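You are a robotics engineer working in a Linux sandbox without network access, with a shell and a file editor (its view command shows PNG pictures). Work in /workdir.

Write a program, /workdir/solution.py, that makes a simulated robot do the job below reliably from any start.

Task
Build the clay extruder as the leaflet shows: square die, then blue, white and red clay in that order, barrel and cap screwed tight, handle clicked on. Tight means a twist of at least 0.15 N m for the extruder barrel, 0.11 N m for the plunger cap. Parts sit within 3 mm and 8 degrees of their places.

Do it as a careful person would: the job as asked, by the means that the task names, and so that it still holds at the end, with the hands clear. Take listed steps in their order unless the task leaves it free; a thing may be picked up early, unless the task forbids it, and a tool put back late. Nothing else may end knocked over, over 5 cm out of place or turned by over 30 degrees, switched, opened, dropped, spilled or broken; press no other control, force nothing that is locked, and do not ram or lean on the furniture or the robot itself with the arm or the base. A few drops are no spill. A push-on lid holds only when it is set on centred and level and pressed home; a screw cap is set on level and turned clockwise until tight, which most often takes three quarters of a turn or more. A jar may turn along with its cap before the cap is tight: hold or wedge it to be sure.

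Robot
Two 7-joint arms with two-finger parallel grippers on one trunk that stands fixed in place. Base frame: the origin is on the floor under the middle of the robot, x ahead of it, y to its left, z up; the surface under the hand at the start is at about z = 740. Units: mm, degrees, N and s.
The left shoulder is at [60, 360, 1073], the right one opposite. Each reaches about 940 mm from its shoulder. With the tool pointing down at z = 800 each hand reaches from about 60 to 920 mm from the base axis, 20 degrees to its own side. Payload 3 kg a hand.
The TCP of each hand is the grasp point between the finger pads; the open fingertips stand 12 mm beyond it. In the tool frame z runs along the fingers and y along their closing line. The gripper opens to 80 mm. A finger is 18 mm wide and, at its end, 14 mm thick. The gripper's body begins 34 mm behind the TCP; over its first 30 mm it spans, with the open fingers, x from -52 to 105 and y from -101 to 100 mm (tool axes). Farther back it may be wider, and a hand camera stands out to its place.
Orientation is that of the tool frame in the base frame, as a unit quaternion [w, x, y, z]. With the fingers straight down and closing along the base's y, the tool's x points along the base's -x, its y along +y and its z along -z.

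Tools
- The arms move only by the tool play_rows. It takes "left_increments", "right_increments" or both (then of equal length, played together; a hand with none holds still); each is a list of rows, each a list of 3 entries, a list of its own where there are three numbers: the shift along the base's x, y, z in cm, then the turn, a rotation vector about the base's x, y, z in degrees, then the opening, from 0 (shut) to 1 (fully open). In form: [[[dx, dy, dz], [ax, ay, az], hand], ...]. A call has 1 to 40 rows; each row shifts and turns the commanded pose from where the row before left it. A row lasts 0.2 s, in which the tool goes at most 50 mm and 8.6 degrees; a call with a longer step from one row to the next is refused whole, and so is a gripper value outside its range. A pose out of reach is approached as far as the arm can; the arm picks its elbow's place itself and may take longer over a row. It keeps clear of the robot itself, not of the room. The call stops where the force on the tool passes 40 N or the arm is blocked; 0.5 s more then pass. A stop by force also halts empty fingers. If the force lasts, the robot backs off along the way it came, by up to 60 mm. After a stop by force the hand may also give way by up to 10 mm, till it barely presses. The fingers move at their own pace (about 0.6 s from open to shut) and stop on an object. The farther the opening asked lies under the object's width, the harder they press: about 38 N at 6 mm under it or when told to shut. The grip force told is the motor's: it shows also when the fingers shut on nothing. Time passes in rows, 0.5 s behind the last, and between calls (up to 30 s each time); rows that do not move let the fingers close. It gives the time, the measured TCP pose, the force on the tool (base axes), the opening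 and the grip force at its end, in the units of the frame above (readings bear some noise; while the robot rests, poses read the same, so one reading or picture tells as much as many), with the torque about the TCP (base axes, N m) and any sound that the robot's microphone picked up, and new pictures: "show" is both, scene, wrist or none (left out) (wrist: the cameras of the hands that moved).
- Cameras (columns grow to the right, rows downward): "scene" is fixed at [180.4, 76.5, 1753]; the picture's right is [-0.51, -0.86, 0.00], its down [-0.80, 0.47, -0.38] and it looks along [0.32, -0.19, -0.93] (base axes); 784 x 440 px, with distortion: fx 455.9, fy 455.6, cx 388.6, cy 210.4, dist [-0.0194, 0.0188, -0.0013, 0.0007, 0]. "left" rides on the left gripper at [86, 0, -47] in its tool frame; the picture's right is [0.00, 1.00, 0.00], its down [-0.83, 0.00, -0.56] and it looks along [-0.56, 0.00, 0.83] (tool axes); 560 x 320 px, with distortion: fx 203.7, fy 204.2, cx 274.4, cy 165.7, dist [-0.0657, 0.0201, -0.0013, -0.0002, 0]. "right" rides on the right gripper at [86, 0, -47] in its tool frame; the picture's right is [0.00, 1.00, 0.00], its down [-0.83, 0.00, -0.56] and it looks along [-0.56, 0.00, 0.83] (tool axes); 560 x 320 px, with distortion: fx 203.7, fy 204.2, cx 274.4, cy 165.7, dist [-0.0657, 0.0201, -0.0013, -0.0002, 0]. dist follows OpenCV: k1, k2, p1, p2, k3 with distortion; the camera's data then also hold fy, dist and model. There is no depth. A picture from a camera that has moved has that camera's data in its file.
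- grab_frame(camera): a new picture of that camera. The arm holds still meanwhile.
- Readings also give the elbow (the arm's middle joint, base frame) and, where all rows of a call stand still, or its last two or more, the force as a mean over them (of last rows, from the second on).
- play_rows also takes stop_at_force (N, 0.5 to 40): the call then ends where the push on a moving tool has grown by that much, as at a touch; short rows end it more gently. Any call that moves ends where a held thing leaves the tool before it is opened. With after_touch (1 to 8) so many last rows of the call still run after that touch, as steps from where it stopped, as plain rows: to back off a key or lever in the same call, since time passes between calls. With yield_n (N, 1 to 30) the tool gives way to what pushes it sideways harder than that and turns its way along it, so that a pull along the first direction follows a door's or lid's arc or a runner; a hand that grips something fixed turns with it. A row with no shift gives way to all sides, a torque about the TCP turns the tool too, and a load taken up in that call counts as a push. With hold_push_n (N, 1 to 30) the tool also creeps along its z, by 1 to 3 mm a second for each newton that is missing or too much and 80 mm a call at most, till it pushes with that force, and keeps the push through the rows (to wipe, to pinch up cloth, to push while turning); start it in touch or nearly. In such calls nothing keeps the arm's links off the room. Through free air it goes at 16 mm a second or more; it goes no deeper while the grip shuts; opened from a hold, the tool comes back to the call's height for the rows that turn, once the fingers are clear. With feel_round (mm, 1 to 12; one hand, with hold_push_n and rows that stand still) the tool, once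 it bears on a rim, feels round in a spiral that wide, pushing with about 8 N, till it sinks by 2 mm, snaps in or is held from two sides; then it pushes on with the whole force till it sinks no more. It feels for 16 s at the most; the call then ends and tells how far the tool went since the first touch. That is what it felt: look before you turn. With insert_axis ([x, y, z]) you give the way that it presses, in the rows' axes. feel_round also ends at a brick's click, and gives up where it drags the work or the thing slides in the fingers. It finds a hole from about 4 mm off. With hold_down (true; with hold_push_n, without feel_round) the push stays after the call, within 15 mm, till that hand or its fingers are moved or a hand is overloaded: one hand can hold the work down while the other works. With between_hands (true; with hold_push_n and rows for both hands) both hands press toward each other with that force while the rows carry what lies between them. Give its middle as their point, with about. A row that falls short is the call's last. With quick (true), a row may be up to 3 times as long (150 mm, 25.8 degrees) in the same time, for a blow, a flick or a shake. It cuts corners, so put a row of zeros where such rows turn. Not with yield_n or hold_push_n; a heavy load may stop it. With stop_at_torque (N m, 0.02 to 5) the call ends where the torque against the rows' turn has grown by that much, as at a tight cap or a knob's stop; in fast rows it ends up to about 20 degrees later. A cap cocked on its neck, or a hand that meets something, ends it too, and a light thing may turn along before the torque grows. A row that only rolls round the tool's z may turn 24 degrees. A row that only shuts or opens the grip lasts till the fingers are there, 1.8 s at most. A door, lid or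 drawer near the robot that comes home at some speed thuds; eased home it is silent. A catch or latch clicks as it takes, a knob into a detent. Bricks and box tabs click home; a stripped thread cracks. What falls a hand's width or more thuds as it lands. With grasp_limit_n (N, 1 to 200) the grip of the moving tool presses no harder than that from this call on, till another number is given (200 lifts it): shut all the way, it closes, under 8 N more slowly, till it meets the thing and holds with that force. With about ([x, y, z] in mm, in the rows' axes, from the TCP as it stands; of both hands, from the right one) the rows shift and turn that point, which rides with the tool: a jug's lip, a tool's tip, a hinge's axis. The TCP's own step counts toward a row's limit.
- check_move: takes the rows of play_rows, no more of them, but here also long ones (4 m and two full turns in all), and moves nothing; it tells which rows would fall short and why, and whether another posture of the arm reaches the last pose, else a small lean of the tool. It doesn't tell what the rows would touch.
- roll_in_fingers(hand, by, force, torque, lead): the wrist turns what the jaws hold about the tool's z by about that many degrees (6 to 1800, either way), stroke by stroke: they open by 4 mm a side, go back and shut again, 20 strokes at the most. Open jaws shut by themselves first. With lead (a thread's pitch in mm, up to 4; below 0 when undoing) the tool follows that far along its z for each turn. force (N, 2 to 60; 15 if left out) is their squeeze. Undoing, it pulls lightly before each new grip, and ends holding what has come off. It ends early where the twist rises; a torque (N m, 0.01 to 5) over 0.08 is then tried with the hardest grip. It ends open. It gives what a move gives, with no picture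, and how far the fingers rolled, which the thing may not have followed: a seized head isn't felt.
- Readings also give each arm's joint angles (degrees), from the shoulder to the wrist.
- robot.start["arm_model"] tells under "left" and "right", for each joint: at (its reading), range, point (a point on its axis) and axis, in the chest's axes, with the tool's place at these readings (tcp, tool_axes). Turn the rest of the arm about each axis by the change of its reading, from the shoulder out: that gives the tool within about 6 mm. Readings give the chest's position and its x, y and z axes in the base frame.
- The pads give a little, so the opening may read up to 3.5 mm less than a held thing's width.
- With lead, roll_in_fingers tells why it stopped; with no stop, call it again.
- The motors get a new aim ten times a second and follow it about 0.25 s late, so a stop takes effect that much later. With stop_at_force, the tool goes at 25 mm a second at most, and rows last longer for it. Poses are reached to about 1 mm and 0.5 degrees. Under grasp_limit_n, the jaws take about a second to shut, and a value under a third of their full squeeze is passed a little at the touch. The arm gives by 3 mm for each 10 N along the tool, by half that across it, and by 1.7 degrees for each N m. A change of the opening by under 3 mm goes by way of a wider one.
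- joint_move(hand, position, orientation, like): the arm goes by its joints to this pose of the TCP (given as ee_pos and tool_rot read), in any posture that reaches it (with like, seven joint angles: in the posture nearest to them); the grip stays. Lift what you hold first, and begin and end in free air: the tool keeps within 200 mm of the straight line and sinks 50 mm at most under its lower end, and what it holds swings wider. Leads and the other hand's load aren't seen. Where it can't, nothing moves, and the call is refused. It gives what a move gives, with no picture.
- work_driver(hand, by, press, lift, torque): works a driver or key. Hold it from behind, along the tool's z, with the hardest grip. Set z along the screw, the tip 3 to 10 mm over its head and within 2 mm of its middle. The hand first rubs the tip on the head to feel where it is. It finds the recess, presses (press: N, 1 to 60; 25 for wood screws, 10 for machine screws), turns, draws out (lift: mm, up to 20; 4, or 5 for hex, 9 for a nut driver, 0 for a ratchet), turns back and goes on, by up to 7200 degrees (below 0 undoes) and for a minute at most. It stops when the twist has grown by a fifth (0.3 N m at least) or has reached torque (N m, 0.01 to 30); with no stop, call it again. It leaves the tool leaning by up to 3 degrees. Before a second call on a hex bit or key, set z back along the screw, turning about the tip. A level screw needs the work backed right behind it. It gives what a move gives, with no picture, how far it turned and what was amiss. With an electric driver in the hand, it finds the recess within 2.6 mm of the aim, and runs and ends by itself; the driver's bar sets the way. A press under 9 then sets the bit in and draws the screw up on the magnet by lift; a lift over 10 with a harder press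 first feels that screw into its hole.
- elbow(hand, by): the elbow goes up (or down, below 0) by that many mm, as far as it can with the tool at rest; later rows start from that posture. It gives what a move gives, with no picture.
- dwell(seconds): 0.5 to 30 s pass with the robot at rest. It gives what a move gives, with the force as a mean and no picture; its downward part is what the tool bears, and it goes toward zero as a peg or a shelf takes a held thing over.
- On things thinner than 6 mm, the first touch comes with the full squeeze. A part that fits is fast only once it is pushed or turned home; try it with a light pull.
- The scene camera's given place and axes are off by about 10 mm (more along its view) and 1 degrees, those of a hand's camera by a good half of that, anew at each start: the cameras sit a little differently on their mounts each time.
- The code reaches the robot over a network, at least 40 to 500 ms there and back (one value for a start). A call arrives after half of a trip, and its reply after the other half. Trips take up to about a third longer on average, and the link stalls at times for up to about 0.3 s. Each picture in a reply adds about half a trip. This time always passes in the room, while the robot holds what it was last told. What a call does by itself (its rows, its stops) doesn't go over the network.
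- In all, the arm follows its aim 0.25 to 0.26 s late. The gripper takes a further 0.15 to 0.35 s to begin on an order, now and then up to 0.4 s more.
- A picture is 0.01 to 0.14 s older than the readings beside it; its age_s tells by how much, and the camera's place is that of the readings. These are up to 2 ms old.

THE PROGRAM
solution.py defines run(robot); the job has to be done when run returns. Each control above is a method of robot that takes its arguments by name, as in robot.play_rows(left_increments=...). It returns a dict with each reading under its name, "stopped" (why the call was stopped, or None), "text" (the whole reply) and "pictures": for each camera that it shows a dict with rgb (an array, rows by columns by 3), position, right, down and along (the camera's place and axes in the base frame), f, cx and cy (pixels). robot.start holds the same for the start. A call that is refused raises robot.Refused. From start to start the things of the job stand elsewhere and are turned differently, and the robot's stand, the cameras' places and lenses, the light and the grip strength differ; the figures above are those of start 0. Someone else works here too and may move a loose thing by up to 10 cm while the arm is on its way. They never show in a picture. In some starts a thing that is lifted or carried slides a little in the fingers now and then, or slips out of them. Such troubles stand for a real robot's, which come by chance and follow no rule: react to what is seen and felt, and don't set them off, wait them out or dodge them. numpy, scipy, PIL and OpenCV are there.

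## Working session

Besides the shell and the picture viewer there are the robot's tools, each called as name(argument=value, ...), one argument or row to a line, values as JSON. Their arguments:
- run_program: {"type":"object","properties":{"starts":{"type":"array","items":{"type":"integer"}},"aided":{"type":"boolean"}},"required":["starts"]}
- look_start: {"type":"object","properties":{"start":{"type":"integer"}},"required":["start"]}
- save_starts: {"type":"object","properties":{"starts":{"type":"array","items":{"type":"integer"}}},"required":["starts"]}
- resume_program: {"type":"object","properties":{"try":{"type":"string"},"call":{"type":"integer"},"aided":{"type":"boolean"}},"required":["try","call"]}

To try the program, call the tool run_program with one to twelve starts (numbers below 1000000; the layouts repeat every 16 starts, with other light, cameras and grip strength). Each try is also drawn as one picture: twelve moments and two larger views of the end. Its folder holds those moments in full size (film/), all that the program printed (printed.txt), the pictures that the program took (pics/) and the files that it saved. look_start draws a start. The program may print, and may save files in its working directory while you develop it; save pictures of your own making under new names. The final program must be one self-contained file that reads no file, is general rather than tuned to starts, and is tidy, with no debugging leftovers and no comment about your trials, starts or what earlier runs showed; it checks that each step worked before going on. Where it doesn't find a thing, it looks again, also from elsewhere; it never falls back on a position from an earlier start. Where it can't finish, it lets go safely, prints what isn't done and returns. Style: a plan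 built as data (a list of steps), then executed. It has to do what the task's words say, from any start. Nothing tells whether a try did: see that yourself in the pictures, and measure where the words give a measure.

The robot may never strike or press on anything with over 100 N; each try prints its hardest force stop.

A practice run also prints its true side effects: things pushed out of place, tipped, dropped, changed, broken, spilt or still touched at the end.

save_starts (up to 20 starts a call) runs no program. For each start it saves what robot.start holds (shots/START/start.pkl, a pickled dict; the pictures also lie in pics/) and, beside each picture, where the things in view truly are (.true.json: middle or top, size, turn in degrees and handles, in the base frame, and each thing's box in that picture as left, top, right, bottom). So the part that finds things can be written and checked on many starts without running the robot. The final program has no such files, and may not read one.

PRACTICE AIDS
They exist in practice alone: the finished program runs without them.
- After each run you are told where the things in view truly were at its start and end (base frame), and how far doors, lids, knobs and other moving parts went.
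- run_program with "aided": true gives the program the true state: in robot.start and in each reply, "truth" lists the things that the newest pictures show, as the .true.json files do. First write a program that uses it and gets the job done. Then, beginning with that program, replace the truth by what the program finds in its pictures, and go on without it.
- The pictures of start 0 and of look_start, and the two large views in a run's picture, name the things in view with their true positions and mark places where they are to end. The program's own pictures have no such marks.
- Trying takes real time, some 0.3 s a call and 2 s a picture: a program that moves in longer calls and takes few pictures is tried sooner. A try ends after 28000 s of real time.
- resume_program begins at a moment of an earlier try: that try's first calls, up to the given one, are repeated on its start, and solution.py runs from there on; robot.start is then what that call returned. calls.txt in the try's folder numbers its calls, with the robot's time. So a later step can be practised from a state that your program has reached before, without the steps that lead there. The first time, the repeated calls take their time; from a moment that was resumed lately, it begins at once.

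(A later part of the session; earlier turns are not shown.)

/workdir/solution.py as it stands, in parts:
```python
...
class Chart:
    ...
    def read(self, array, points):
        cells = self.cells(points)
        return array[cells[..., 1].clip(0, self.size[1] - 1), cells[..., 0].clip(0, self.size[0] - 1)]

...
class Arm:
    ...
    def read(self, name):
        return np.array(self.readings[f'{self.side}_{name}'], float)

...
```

```bash
cd /workdir && sed -n 1280,1690p solution.py
```

```text
def hover(work, part, ways):
    """Goes over the part by the first of the transfers that can be started, and gives that transfer."""
    relief, top = work.relief(), apply(work.places[part], part.corners)[:, 2].max()
    best = [way for arm in work.arms for way in [way for way in ways if way.arm is arm][:6]]
    for way in sorted(best, key=lambda way: way.cost):
        work.tried.append(way.grasp)
        with suppress(NoWay):
            work.go(way.arm, [raised(way.grasp, top + 28 - way.grasp[2, 3])], relief, way.opening)
            return way
    raise NoWay(f'no free way to the {part.name}')


def reach_down(arm, part, grasp):
    """Lowers the open fingers round a part."""
    arm.glide(raised(grasp, 5), 5, stop_at_force=6)
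    if arm.tool[2, 3] > grasp[2, 3] + 8 or arm.lower(grasp) and arm.tool[2, 3] > grasp[2, 3] + 3:
        raise Failed(f'the fingers met something on the way to the {part.name}')


def pick_up(work, part, ways):
    """Takes the part by one of the transfers, and gives that transfer."""
    way = hover(work, part, ways)
    arm, blockers = way.arm, work.blockers(part)
    views = [arm.picture()]
    seen = fit_part(part, views, work.places[part], (2, 2, 0.01, 0.01, 0.01, 3), (6, 4, 2, 1.5), blockers)
    score = agreement(part, views, seen, blockers, shaded=True)
    if score < 0.3 or norm((seen - work.places[part])[:3, 3]) > 4:
        raise Failed(f'the {part.name} is no longer where it was')
    reach_down(arm, part, way.grasp)
    offset = inv(arm.tool) @ way.grasp
    if not arm.shut_on(part, way.grip.width, way.grip.slack):
        raise Failed(f'the fingers missed the {part.name}')
    arm.part, arm.held = part, pose(offset[:3, 3] * (1, 0, 1), turn_between(pose(), offset) * Y) @ way.held
    work.last_seen[part] = work.places.pop(part)[:3, 3]
    start = arm.tool
    arm.glide(raised(start, 30), 5, stop_at_force=15)
    if arm.tool[2, 3] < start[2, 3] + 20:
        arm.let_go()
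        raise Failed(f'the {part.name} is caught on something')
    return way


def carry(work, arm, goals):
    """Brings the held part over one of the goals, and sees how it sits in the fingers by then."""
    part = arm.part
    try:
        work.go(arm, [raised(goal, lift) @ inv(arm.held) for goal in goals for lift in (25, 45)], work.relief())
    finally:
        work.last_seen[part] = arm.tool[:3, 3]
    arm.held = measure_held(part, arm.picture(), arm.held)


def feed(arm, mouth, depth, entry):
    """Lowers the held part through an opening till it is that deep or rests, which it mustn't short of the entry."""
    foot = arm.held[:3, 3]

    def reached():
        return mouth[2, 3] - apply(arm.tool, foot)[2]

    if arm.glide(raised(mouth, 5) @ inv(arm.held), 4, stop_at_force=6)['stopped'] and reached() < -7:
        raise Failed(f'the {arm.part.name} has slid in the fingers')
    arm.settle(raised(mouth, 4) @ inv(arm.held), 0.5, foot)
    met = arm.lower(raised(mouth, -depth) @ inv(arm.held), foot)
    if met and (touched := reached()) < entry:
        arm.play([arm.tool] * 3, hold_push_n=6, feel_round=4, insert_axis=[0, 0, -1])
        if reached() < min(entry - 0.7, touched + 2.5):
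            raise Failed(f'the {arm.part.name} does not go in')


def put_down(work, arm):
    """Lowers the held part till it rests, and lets go of it."""
    part = arm.part
    lowest = apply(arm.tool @ arm.held, part.corners)[:, 2].min()
    arm.glide(raised(arm.tool, work.table + 5 - lowest), 4, stop_at_force=4)
    arm.lower(raised(arm.tool, -12))
    work.note(part, arm.tool @ arm.held)
    arm.let_go()


def free_spots(work):
    """Upright poses on the bare wood with room all round, the handiest first."""
    chart, cup = Relief.chart, work.stand[:3, 3]
    free = work.bare & (work.relief().heights <= work.table)
    room = cv2.distanceTransform(free.astype(np.uint8), cv2.DIST_L2, 5) * chart.pitch
    points = cup + level((-220, 40), (-300, 240), 0, 20)
    points = points[(norm(points - cup, axis=1) > 170) & (points[:, 1] > work.wall + 130)]
    points = points[chart.read(room, points) > 35]
    spots = []
    for point in sorted(points, key=lambda point: norm(point[:2] - (600, -200)) - 3 * min(chart.read(room, point), 70)):
        if len(spots) < 5 and all(norm(point - other) > 70 for other in spots):
            spots.append(point)
    return [pose((*point[:2], work.table)) for point in spots]


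def easiest(ways):
    return ways[0].cost if ways else np.inf


def ways_aside(work, part, goal, later, direct=np.inf):
    """Transfers to a free spot from which the part is brought to the goal, in the relief by then, more easily."""
    place, relief, options = work.places[part], work.relief(part), []
    lying = [spin(yaw) @ part.stances[-1][0] for yaw in YAWS[::3] if tilt(place) > 45]
    for spot in free_spots(work):
        for attitude in [pose()] + lying:
            if (onward := easiest(transfers(work, part, spot @ attitude, goal, later, later))) < direct - 2:
                ways = transfers(work, part, place, spot @ attitude, relief, relief)
                if easiest(ways) < direct + 1:
                    options.append((easiest(ways), onward, ways))
                    if onward < AWKWARD:
                        break
        if any(onward < 2 * AWKWARD for _, onward, _ in options):
            break
    return min(options, key=lambda option: option[0] + option[1])[2] if options else []


def move_aside(work, part, ways):
    way = pick_up(work, part, ways)
    carry(work, way.arm, [way.goal])
    put_down(work, way.arm)


def move_neighbour(work, part, goal, later):
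    """Moves the nearest loose part aside that the hand could meet on its way to this one. Tells whether it did."""
    gaps = {other: norm((place - work.places[part])[:2, 3])
            for other, place in work.places.items() if other is not part}
    for other in sorted(gaps, key=lambda other: gaps[other] - other.length):
        if gaps[other] < 70 + other.length:
            work.locate(other)
            if ways := ways_aside(work, other, goal, later, SCANT - 1):
                move_aside(work, other, ways)
                return True
    return False


def make_handy(work, part, goal, relief, limit):
    """Finds the part and gives its transfers to the goal, in the relief that the function gives.

    Where all cost more than the limit, it first moves the part aside, and before that what hems it in.
    """
    for tolerated in (limit, 3 * AWKWARD, np.inf, np.inf):
        work.check_neighbours(part, work.locate(part))
        later = relief()
        ways = transfers(work, part, work.places[part], goal, later, later)
        aside = ways_aside(work, part, goal, later, easiest(ways)) if easiest(ways) >= tolerated else []
        if easiest(aside or ways) >= SCANT and move_neighbour(work, part, goal, later):
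            continue
        if aside:
            move_aside(work, part, aside)
        elif ways:
            return ways
        else:
            raise Failed(f'the {part.name} lies where it cannot be gripped')
    raise Failed(f'the {part.name} cannot be brought to its place')


def fetch(work, part, goal):
    """Finds the part and brings it over the goal. Gives the arm and the goal as turned for it."""
    way = pick_up(work, part, make_handy(work, part, goal, partial(work.relief, part), 2 * AWKWARD))
    carry(work, way.arm, [way.goal])
    return way.arm, way.goal


def free_hand(work, arm):
    """Puts what the hand holds down, on a free spot if it can, or opens it if it is shut on something that stands."""
    if arm.part:
        now = arm.tool @ arm.held
        spots = np.array([nudged(now, (spot - now)[:3, 3], yaw * Z) for spot in free_spots(work) for yaw in YAWS[::3]])
        if len(spots):
            strain = arm.strain(raised(spots, 12) @ inv(arm.held), work.relief(), arm.width + 17)
            with suppress(NoWay):
                carry(work, arm, spots[np.argsort(strain)[:8]])
        put_down(work, arm)
    elif arm.opening == 0:
        arm.let_go()


# ---------------------------------------------------------------------------- the steps

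MAX_STROKES = 10
SURE_TWIST = 0.014  # N m for each newton of grip: more, and the fingers may slip on the cap
LEAST_TWIST = 0.22  # N m that leave both threads tight


@dataclass(frozen=True)
class Seat:
    """Heights over the table of a part's foot: at the opening that takes it, surely in it, and in its place."""
    part: Part
    mouth: float
    entry: float
    home: float


@dataclass(frozen=True)
class Twist:
    """Where over its foot the fingers hold a part, the torque (N m) to turn it to, and the turn of one stroke."""
    height: float
    width: float
    torque: float
    stroke: int = 150
    pitch: float = 0


def at_height(work, height):
    """A pose on the stand's axis, with x along the stand's front edge."""
    return raised(work.stand, height) @ spin(90)


def clear_the_way(work, seats):
    """Moves the parts aside that would be hard to take once the extruder stands tall beside them."""
    for number, seat in enumerate(seats[1:], 1):
        part, goal = seat.part, at_height(work, seat.mouth)
        built = [(earlier.part.pieces, at_height(work, earlier.home)) for earlier in seats[:number]]
        later = partial(work.relief, *[earlier.part for earlier in seats[:number + 1]], more=built)
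        ways = transfers(work, part, work.places[part], goal, later(), later()) if part in work.places else []
        if easiest(ways) > AWKWARD:
            make_handy(work, part, goal, later, AWKWARD)


def lies_inside(work, seat):
    """Looks down the stand's axis: is the part the topmost thing in there?"""
    point = at_height(work, seat.mouth)[:3, 3]
    view = work.look(work.nearest_arm(point), point, 180, -34, 115, overhead=True)
    if seat.part is DIE:
        return shows_square_hole(view, at_height(work, seat.home))
    return shade_inside(view, at_height(work, seat.home + seat.part.length)) is seat.part


def drop_in(work, seat):
    """Feeds a part into the opening as far as the fingers allow, lets it drop, and feels whether it has gone."""
    part = seat.part
    if part not in work.places and lies_inside(work, seat):
        return
    arm, mouth = fetch(work, part, at_height(work, seat.mouth))
    width, depth = arm.width + 1, apply(inv(arm.held), finger_points(arm.width))[:, 2].min() - 1.2
    for _ in range(3):
        feed(arm, mouth, depth, min(depth - 1.5, seat.mouth - seat.entry))
        arm.let_go()
        arm.glide(raised(arm.tool, 2))
        if not arm.shut_on(part, width):
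            break
        arm.part = part
        carry(work, arm, [mouth])
    else:
        raise Failed(f'the {part.name} sticks in the opening')
    if not lies_inside(work, seat):
        raise Failed(f'the {part.name} does not lie in its place')


def height_on_stand(work, seat):
    """Looks for the part on the stand. Gives its foot's height if it stands square on the axis, else None."""
    part, home = seat.part, at_height(work, seat.home)
    work.fixtures[part] = part.pieces, raised(home, 5)
    views, blockers = work.look_twice(part, home, 0), work.blockers(part)
    places = [fit_part(part, views, raised(home, lift), (2, 2, 3, 3, 3, 5), (4, 2.5, 1.5), blockers)
              for lift in (0, 5, 10)]
    score, place = max(((agreement(part, views, place, blockers), place) for place in places), key=lambda fit: fit[0])
    if score < SEEN:
        return None
    height = place[2, 3] - work.table
    if norm(apply(place, part.middle)[:2] - home[:2, 3]) > 5 or tilt(place) > 6 or height > seat.mouth - 1:
        work.note(part, place)
        return None
    work.fixtures[part] = part.pieces, at_height(work, height)
    return height


def grip_mounted(work, part, twist):
    """Grips a part that stands on the stand's axis, so that the hand is free to turn it by a stroke."""
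    place = work.fixtures[part][1]
    grips = [pose(place[:3, 3] + (twist.height - 3) * Z) @ facing(yaw, twist.pitch) @ pose(-3 * Z) for yaw in YAWS]
    without, opening, options = work.relief(part), twist.width + 17, []
    for arm in work.arms:
        joints = arm.linkage.solve(np.array(grips))
        costs = arm.linkage.strain(joints, without, opening)
        for k, grip in enumerate(grips):
            swept = np.arange(k, k - twist.stroke // YAW_STEP - 1, -1)
            if abs(np.diff(joints[swept], axis=0)).max() < 45 and costs[swept].max() < np.inf:
                options.append((costs[swept].max() + costs[k] / 10, arm, grip))
    for _, arm, grip in sorted(options, key=lambda option: option[0])[:12]:
        with suppress(NoWay):
            work.go(arm, [raised(grip, part.length - twist.height + 28)], work.relief(), opening)
            break
    else:
        raise NoWay(f'no way to grip the {part.name}')
    reach_down(arm, part, grip)
    arm.settle(grip, 0.5)
    arm.set_opening(0)
    if abs(arm.width + 1 - twist.width) > 3:
        raise Failed(f'the fingers missed the {part.name}')
    return arm


def turn_home(work, part, twist, **options):
    """Turns a mounted part clockwise, stroke by stroke, till it resists with the torque. Tells whether it came to."""
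    for _ in range(MAX_STROKES):
        arm = grip_mounted(work, part, twist)
        start = arm.tool
        pivot = apply(inv(start), np.r_[work.stand[:2, 3], start[2, 3]])
        tools = [nudged(start, turn=-turn * Z, pivot=pivot) for turn in np.linspace(0, twist.stroke, 25)[1:]]
        torque = min(twist.torque, max(SURE_TWIST * float(arm.read('gripper_force')), LEAST_TWIST))
        stopped = arm.play(tools, stop_at_torque=torque, **options)['stopped']
        arm.let_go()
        if 'torque grew' in (stopped or ''):
            return True
    return False


def screw_on(work, seat, twist):
    """Stands a part on the start of its thread, unless it is there already, and screws it down.

    The barrel looks the same from both ends, but only one of them bites: the other sinks right in and spins.
    """
    part, sank = seat.part, False
    if part in work.places or height_on_stand(work, seat) is None:
        arm, mouth = fetch(work, part, at_height(work, seat.mouth))
        feed(arm, mouth, seat.mouth - seat.home, seat.mouth - seat.entry)
        arm.let_go()
        if (height := height_on_stand(work, seat)) is None:
            raise Failed(f'the {part.name} does not stand square on its thread')
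        sank = height < seat.home + 1
    if not turn_home(work, part, twist, hold_push_n=6) and sank and part is BARREL:
        work.note(part, at_height(work, seat.home + part.length) @ FLIPPED)
        raise Failed(f'the {part.name} is upside down')
    if (height_on_stand(work, seat) or np.inf) > seat.home + 1:
        raise Failed(f'the {part.name} is not screwed home')
    work.fixtures[part] = part.pieces, at_height(work, seat.home)


def tighten(work, part, twist):
    """Turns a part on till it resists with the torque, and with it all threads under it."""
    if not turn_home(work, part, twist):
        raise Failed(f'the {part.name} does not get tight')


def click_on(work, seat):
    """Presses the handle on till it is heard to snap, and lets go without a pull, which would pop it off."""
    part = seat.part
    arm, mouth = fetch(work, part, at_height(work, seat.mouth))
    arm.last_sound = None
    feed(arm, mouth, seat.mouth - seat.home + 2, seat.mouth - seat.entry)
    for push in (10, 20, 28):
        arm.play([arm.tool] * 4, hold_push_n=push, insert_axis=[0, 0, -1])
        if arm.last_sound == 'snap':
            break
    else:
        raise Failed(f'the {part.name} does not click on')
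    arm.let_go()
    if (height := height_on_stand(work, seat)) is None:
        raise Failed(f'the {part.name} does not sit in its place')
    if height > seat.home + 1 or arm.last_sound == 'pop':
        work.note(part, at_height(work, height))
        raise Failed(f'the {part.name} has come loose')


# ---------------------------------------------------------------------------- the plan

@dataclass(frozen=True)
class Step:
    """An action on the workplace, which raises Failed unless it sees or feels that it has worked."""
    name: str
    action: Callable
    arguments: tuple = ()
    needed: bool = True


SEATS = {seat.part: seat for seat in [
    Seat(DIE, RIM_HEIGHT, 53, 42), Seat(BARREL, RIM_HEIGHT, 53.5, 48),
    Seat(BLUE, 153, 147, 48), Seat(WHITE, 153, 147, 68), Seat(RED, 153, 147, 88),
    Seat(CAP, 153, 149.5, 143.5), Seat(HANDLE, 226.5, 223, 218)]}
PLAN = [
    Step('find the stand and the parts', Workplace.take_stock),
    Step('lay the square die in the cup', drop_in, (SEATS[DIE],)),
    Step('clear the way', clear_the_way, ([SEATS[part] for part in PARTS[1:]],), needed=False),
    Step('screw the barrel in', screw_on, (SEATS[BARREL], Twist(88, 26, 0.22))),
    Step('drop in the blue clay', drop_in, (SEATS[BLUE],)),
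    Step('drop in the white clay', drop_in, (SEATS[WHITE],)),
    Step('drop in the red clay', drop_in, (SEATS[RED],)),
    Step('screw the cap on', screw_on, (SEATS[CAP], Twist(70.5, 16, 0.12))),
    Step('tighten the cap and the barrel', tighten, (CAP, Twist(14, 36, 0.42, stroke=45, pitch=-45))),
    Step('click the handle on', click_on, (SEATS[HANDLE],)),
]
ATTEMPTS = 6


def attempt(work, step):
    """Tries a step till it has worked, freeing the hands after each failure. Tells whether it has."""
    for _ in range(ATTEMPTS):
        try:
            step.action(work, *step.arguments)
            return True
        except (Failed, work.robot.Refused) as trouble:
            print(f'{step.name}: {trouble}')
            for arm in work.arms * 2:
                with suppress(Failed, work.robot.Refused):
                    free_hand(work, arm)
    return False


def run(robot):
    work = Workplace(robot)
    for number, step in enumerate(PLAN):
        if not attempt(work, step) and step.needed:
            print('Not done:', '; '.join(left.name for left in PLAN[number:] if left.needed))
            break
    for arm in work.arms:
        with suppress(Failed, robot.Refused):
            work.park(arm)
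```

```bash
cd /workdir; for d in runs/0{18,20,22,23,27,28,29,32,36,37,40,42,43,47,48,49}_start*; do f=$d/printed.txt; [ -f $d/out.txt ] && f=$d/out.txt; grep -hE "^(find the|lay the|clear the|screw the|drop in|tighten the|click the|Not done)" $f | sed "s#^#$(basename $d): #" ; done | cut -c1-150
```

```text
037_start131: clear the way: the blue clay is no longer where it was
037_start131: clear the way: the blue clay lies where it cannot be gripped
037_start131: clear the way: the blue clay lies where it cannot be gripped
037_start131: clear the way: the blue clay lies where it cannot be gripped
037_start131: clear the way: the blue clay lies where it cannot be gripped
037_start131: clear the way: the blue clay lies where it cannot be gripped
037_start131: drop in the blue clay: the blue clay lies where it cannot be gripped
037_start131: drop in the blue clay: the blue clay lies where it cannot be gripped
037_start131: drop in the blue clay: the blue clay lies where it cannot be gripped
037_start131: drop in the blue clay: the blue clay lies where it cannot be gripped
037_start131: drop in the blue clay: the blue clay lies where it cannot be gripped
037_start131: drop in the blue clay: the blue clay lies where it cannot be gripped
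037_start131: Not done: drop in the blue clay; drop in the white clay; drop in the red clay; screw the cap on; tighten the cap and the barrel; click t
037_start142: screw the barrel in: the barrel slipped out of the fingers
037_start142: drop in the red clay: the red clay is no longer where it was
037_start142: tighten the cap and the barrel: the cap does not get tight
037_start142: tighten the cap and the barrel: the cap does not get tight
037_start142: tighten the cap and the barrel: the cap does not get tight
037_start142: tighten the cap and the barrel: the cap does not get tight
037_start142: tighten the cap and the barrel: the cap does not get tight
037_start142: tighten the cap and the barrel: the cap does not get tight
037_start142: Not done: tighten the cap and the barrel; click the handle on
042_start145: drop in the red clay: the left arm was stopped: stopped (left hand): the force on the tool passed its limit at 40 N (the readings are fr
042_start147: drop in the red clay: the red clay is no longer where it was
042_start147: drop in the red clay: the red clay is no longer where it was
042_start147: drop in the red clay: the red clay is no longer where it was
042_start147: drop in the red clay: the red clay is no longer where it was
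042_start147: drop in the red clay: the red clay is no longer where it was
042_start147: drop in the red clay: the red clay is no longer where it was
042_start147: Not done: drop in the red clay; screw the cap on; tighten the cap and the barrel; click the handle on
042_start151: screw the barrel in: the barrel does not go in
048_start168: drop in the white clay: the white clay is no longer where it was
048_start171: drop in the blue clay: the blue clay is no longer where it was
```

```bash
cd /workdir && cat dev/lg.sh; for d in runs/0{18,20,22,23,27,28,29,32,36,40,43,47}_start*; do grep -hE "(slipped out|has slid|no longer where|fingers missed)" $d/out.txt $d/printed.txt 2>/dev/null | sort -u | sed "s#^#$(basename $d): #" ; done | cut -c1-150; ls -d runs/0{18,20,22,23,27,28,29,32,36,37,40,42,43,47,48,49}_start* | wc -l
```

```text
#!/bin/sh
# lg.sh run [pattern]: debug lines, with truth of the picture before 'in hand' lines
awk '/PIC/{p=$0} /^## (in hand|on stand)/{if(p~/\(/)print "   " substr(p,1,150); p=""} /^## /{print NR": "substr($0,4,170)} /REFUSED|Traceback/{print}' /workdir/runs/$1/out.txt | grep -E "${2:-.}"
018_start47: ## TROUBLE the barrel slipped out of the fingers
018_start47: ## TROUBLE the square die slipped out of the fingers
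018_start47: lay the square die in the cup: the square die slipped out of the fingers
018_start47: stand the barrel in the cup: the barrel slipped out of the fingers
020_start34: ## TROUBLE the blue clay is no longer where it was
020_start34: clear the way: the blue clay is no longer where it was
020_start41: ## TROUBLE the white clay is no longer where it was
020_start41: drop in the white clay: the white clay is no longer where it was
022_start36: ## TROUBLE the red clay is no longer where it was
022_start36: drop in the red clay: the red clay is no longer where it was
022_start38: ## TROUBLE the barrel slipped out of the fingers
022_start38: ## TROUBLE the blue clay is no longer where it was
022_start38: drop in the blue clay: the blue clay is no longer where it was
022_start38: screw the barrel in tight: the barrel slipped out of the fingers
022_start42: ## TROUBLE the square die slipped out of the fingers
022_start42: lay the square die in the cup: the square die slipped out of the fingers
023_start44: ## TROUBLE the blue clay is no longer where it was
023_start44: drop in the blue clay: the blue clay is no longer where it was
023_start46: ## TROUBLE the blue clay is no longer where it was
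023_start46: ## TROUBLE the handle slipped out of the fingers
023_start46: click the handle on: the handle slipped out of the fingers
023_start46: drop in the blue clay: the blue clay is no longer where it was
027_start67: ## TROUBLE the white clay slipped out of the fingers
027_start67: drop in the white clay: the white clay slipped out of the fingers
027_start68: ## TROUBLE the blue clay is no longer where it was
027_start68: drop in the blue clay: the blue clay is no longer where it was
027_start71: ## TROUBLE the square die slipped out of the fingers
027_start71: lay the square die in the cup: the square die slipped out of the fingers
028_start78: ## TROUBLE the fingers missed the white clay
028_start78: drop in the white clay: the fingers missed the white clay
029_start74: ## TROUBLE the white clay is no longer where it was
029_start74: drop in the white clay: the white clay is no longer where it was
032_start100: ## TROUBLE the white clay is no longer where it was
032_start100: drop in the white clay: the white clay is no longer where it was
032_start105: ## TROUBLE the red clay is no longer where it was
032_start105: drop in the red clay: the red clay is no longer where it was
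032_start111: ## TROUBLE the white clay is no longer where it was
032_start111: drop in the white clay: the white clay is no longer where it was
036_start115: ## TROUBLE the red clay is no longer where it was
036_start115: ## TROUBLE the white clay is no longer where it was
036_start115: drop in the red clay: the red clay is no longer where it was
036_start115: drop in the white clay: the white clay is no longer where it was
036_start118: ## TROUBLE the blue clay is no longer where it was
036_start118: drop in the blue clay: the blue clay is no longer where it was
040_start131: ## TROUBLE the red clay is no longer where it was
040_start131: drop in the red clay: the red clay is no longer where it was
043_start145: ## TROUBLE the square die slipped out of the fingers
043_start145: lay the square die in the cup: the square die slipped out of the fingers
043_start151: ## TROUBLE the square die is no longer where it was
043_start151: lay the square die in the cup: the square die is no longer where it was
047_start152: ## TROUBLE the square die slipped out of the fingers
047_start152: ## TROUBLE the white clay is no longer where it was
047_start152: drop in the white clay: the white clay is no longer where it was
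047_start152: lay the square die in the cup: the square die slipped out of the fingers
047_start156: ## TROUBLE the square die slipped out of the fingers
047_start156: lay the square die in the cup: the square die slipped out of the fingers
047_start161: ## TROUBLE the red clay is no longer where it was
047_start161: drop in the red clay: the red clay is no longer where it was
96
```

```bash
cd /workdir && cat dev/build.sh && tail -c 200 src/d_find.py | cat -A | tail -3; head -c 200 src/e_motion.py | cat -A | head -4; head -c 200 src/f_cell.py | cat -A | head -4; tail -n 26 src/z_run.py
```

```text
#!/bin/sh
cd /workdir; cat src/[a-z]_*.py > /tmp/all.py
(cat /tmp/all.py; echo; echo 'def debug(*a): print("##",*a)') > dev/sol.py
if [ "$1" = final ]; then grep -v '^ *debug(' /tmp/all.py > solution.py; elif [ -n "$1" ]; then cat /tmp/all.py dev/wrap.py $2 $3 > solution.py; fi
ct(apply(place, np.vstack([circle(r, 0, 12) for r in (2, 4, 6)])))).mean(0)$
    debug('bore', tone.round(2))$
    return min(BORE_TONES, key=lambda part: norm((tone - BORE_TONES[part]) * (0.3, 1, 1)))$
# ---------------------------------------------------------------------------- moving$
$
FULL_OPENING = 80.0$
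MAX_LEAN = 55$
# ---------------------------------------------------------------------------- the workplace$
$
TALL_PARTS = [BARREL, CAP]$
LEEWAY = 100  # how far someone may have moved a loose part$

def attempt(work, step):
    """Tries a step till it has worked, freeing the hands after each failure. Tells whether it has."""
    for _ in range(ATTEMPTS):
        try:
            debug('STEP', step.name)
            step.action(work, *step.arguments)
            return True
        except (Failed, work.robot.Refused) as trouble:
            print(f'{step.name}: {trouble}')
            debug('TROUBLE', trouble)
            for arm in work.arms * 2:
                with suppress(Failed, work.robot.Refused):
                    free_hand(work, arm)
    return False


def run(robot):
    work = Workplace(robot)
    for number, step in enumerate(PLAN):
        if not attempt(work, step) and step.needed:
            print('Not done:', '; '.join(left.name for left in PLAN[number:] if left.needed))
            break
    for arm in work.arms:
        with suppress(Failed, robot.Refused):
            work.park(arm)
```

```bash
cd /workdir && printf '\n\n' >> src/d_find.py && python3 - <<'E'
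p='src/z_run.py'
s=open(p).read()
s=s.replace("ATTEMPTS = 6\n","ATTEMPTS = 6\nTROUBLES = (Failed, ValueError, cv2.error)  # the last two where a fit to pictures breaks down\n")
s=s.replace("except (Failed, work.robot.Refused) as trouble:","except (*TROUBLES, work.robot.Refused) as trouble:")
s=s.replace("with suppress(Failed, work.robot.Refused):\n                    free_hand","with suppress(*TROUBLES, work.robot.Refused):\n                    free_hand")
s=s.replace("with suppress(Failed, robot.Refused):\n            work.park","with suppress(*TROUBLES, robot.Refused):\n            work.park")
open(p,'w').write(s)
E
dev/build.sh final; diff dev/final_v29.py solution.py; python3 -c "import solution; print('ok')"; awk 'length>120' solution.py | wc -l; cp solution.py dev/final_v30.py
```

```text
688a689,690
> 
> 
1661a1664
> TROUBLES = (Failed, ValueError, cv2.error)  # the last two where a fit to pictures breaks down
1670c1673
<         except (Failed, work.robot.Refused) as trouble:
---
>         except (*TROUBLES, work.robot.Refused) as trouble:
1673c1676
<                 with suppress(Failed, work.robot.Refused):
---
>                 with suppress(*TROUBLES, work.robot.Refused):
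1685c1688
<         with suppress(Failed, robot.Refused):
---
>         with suppress(*TROUBLES, robot.Refused):
ok
0
```

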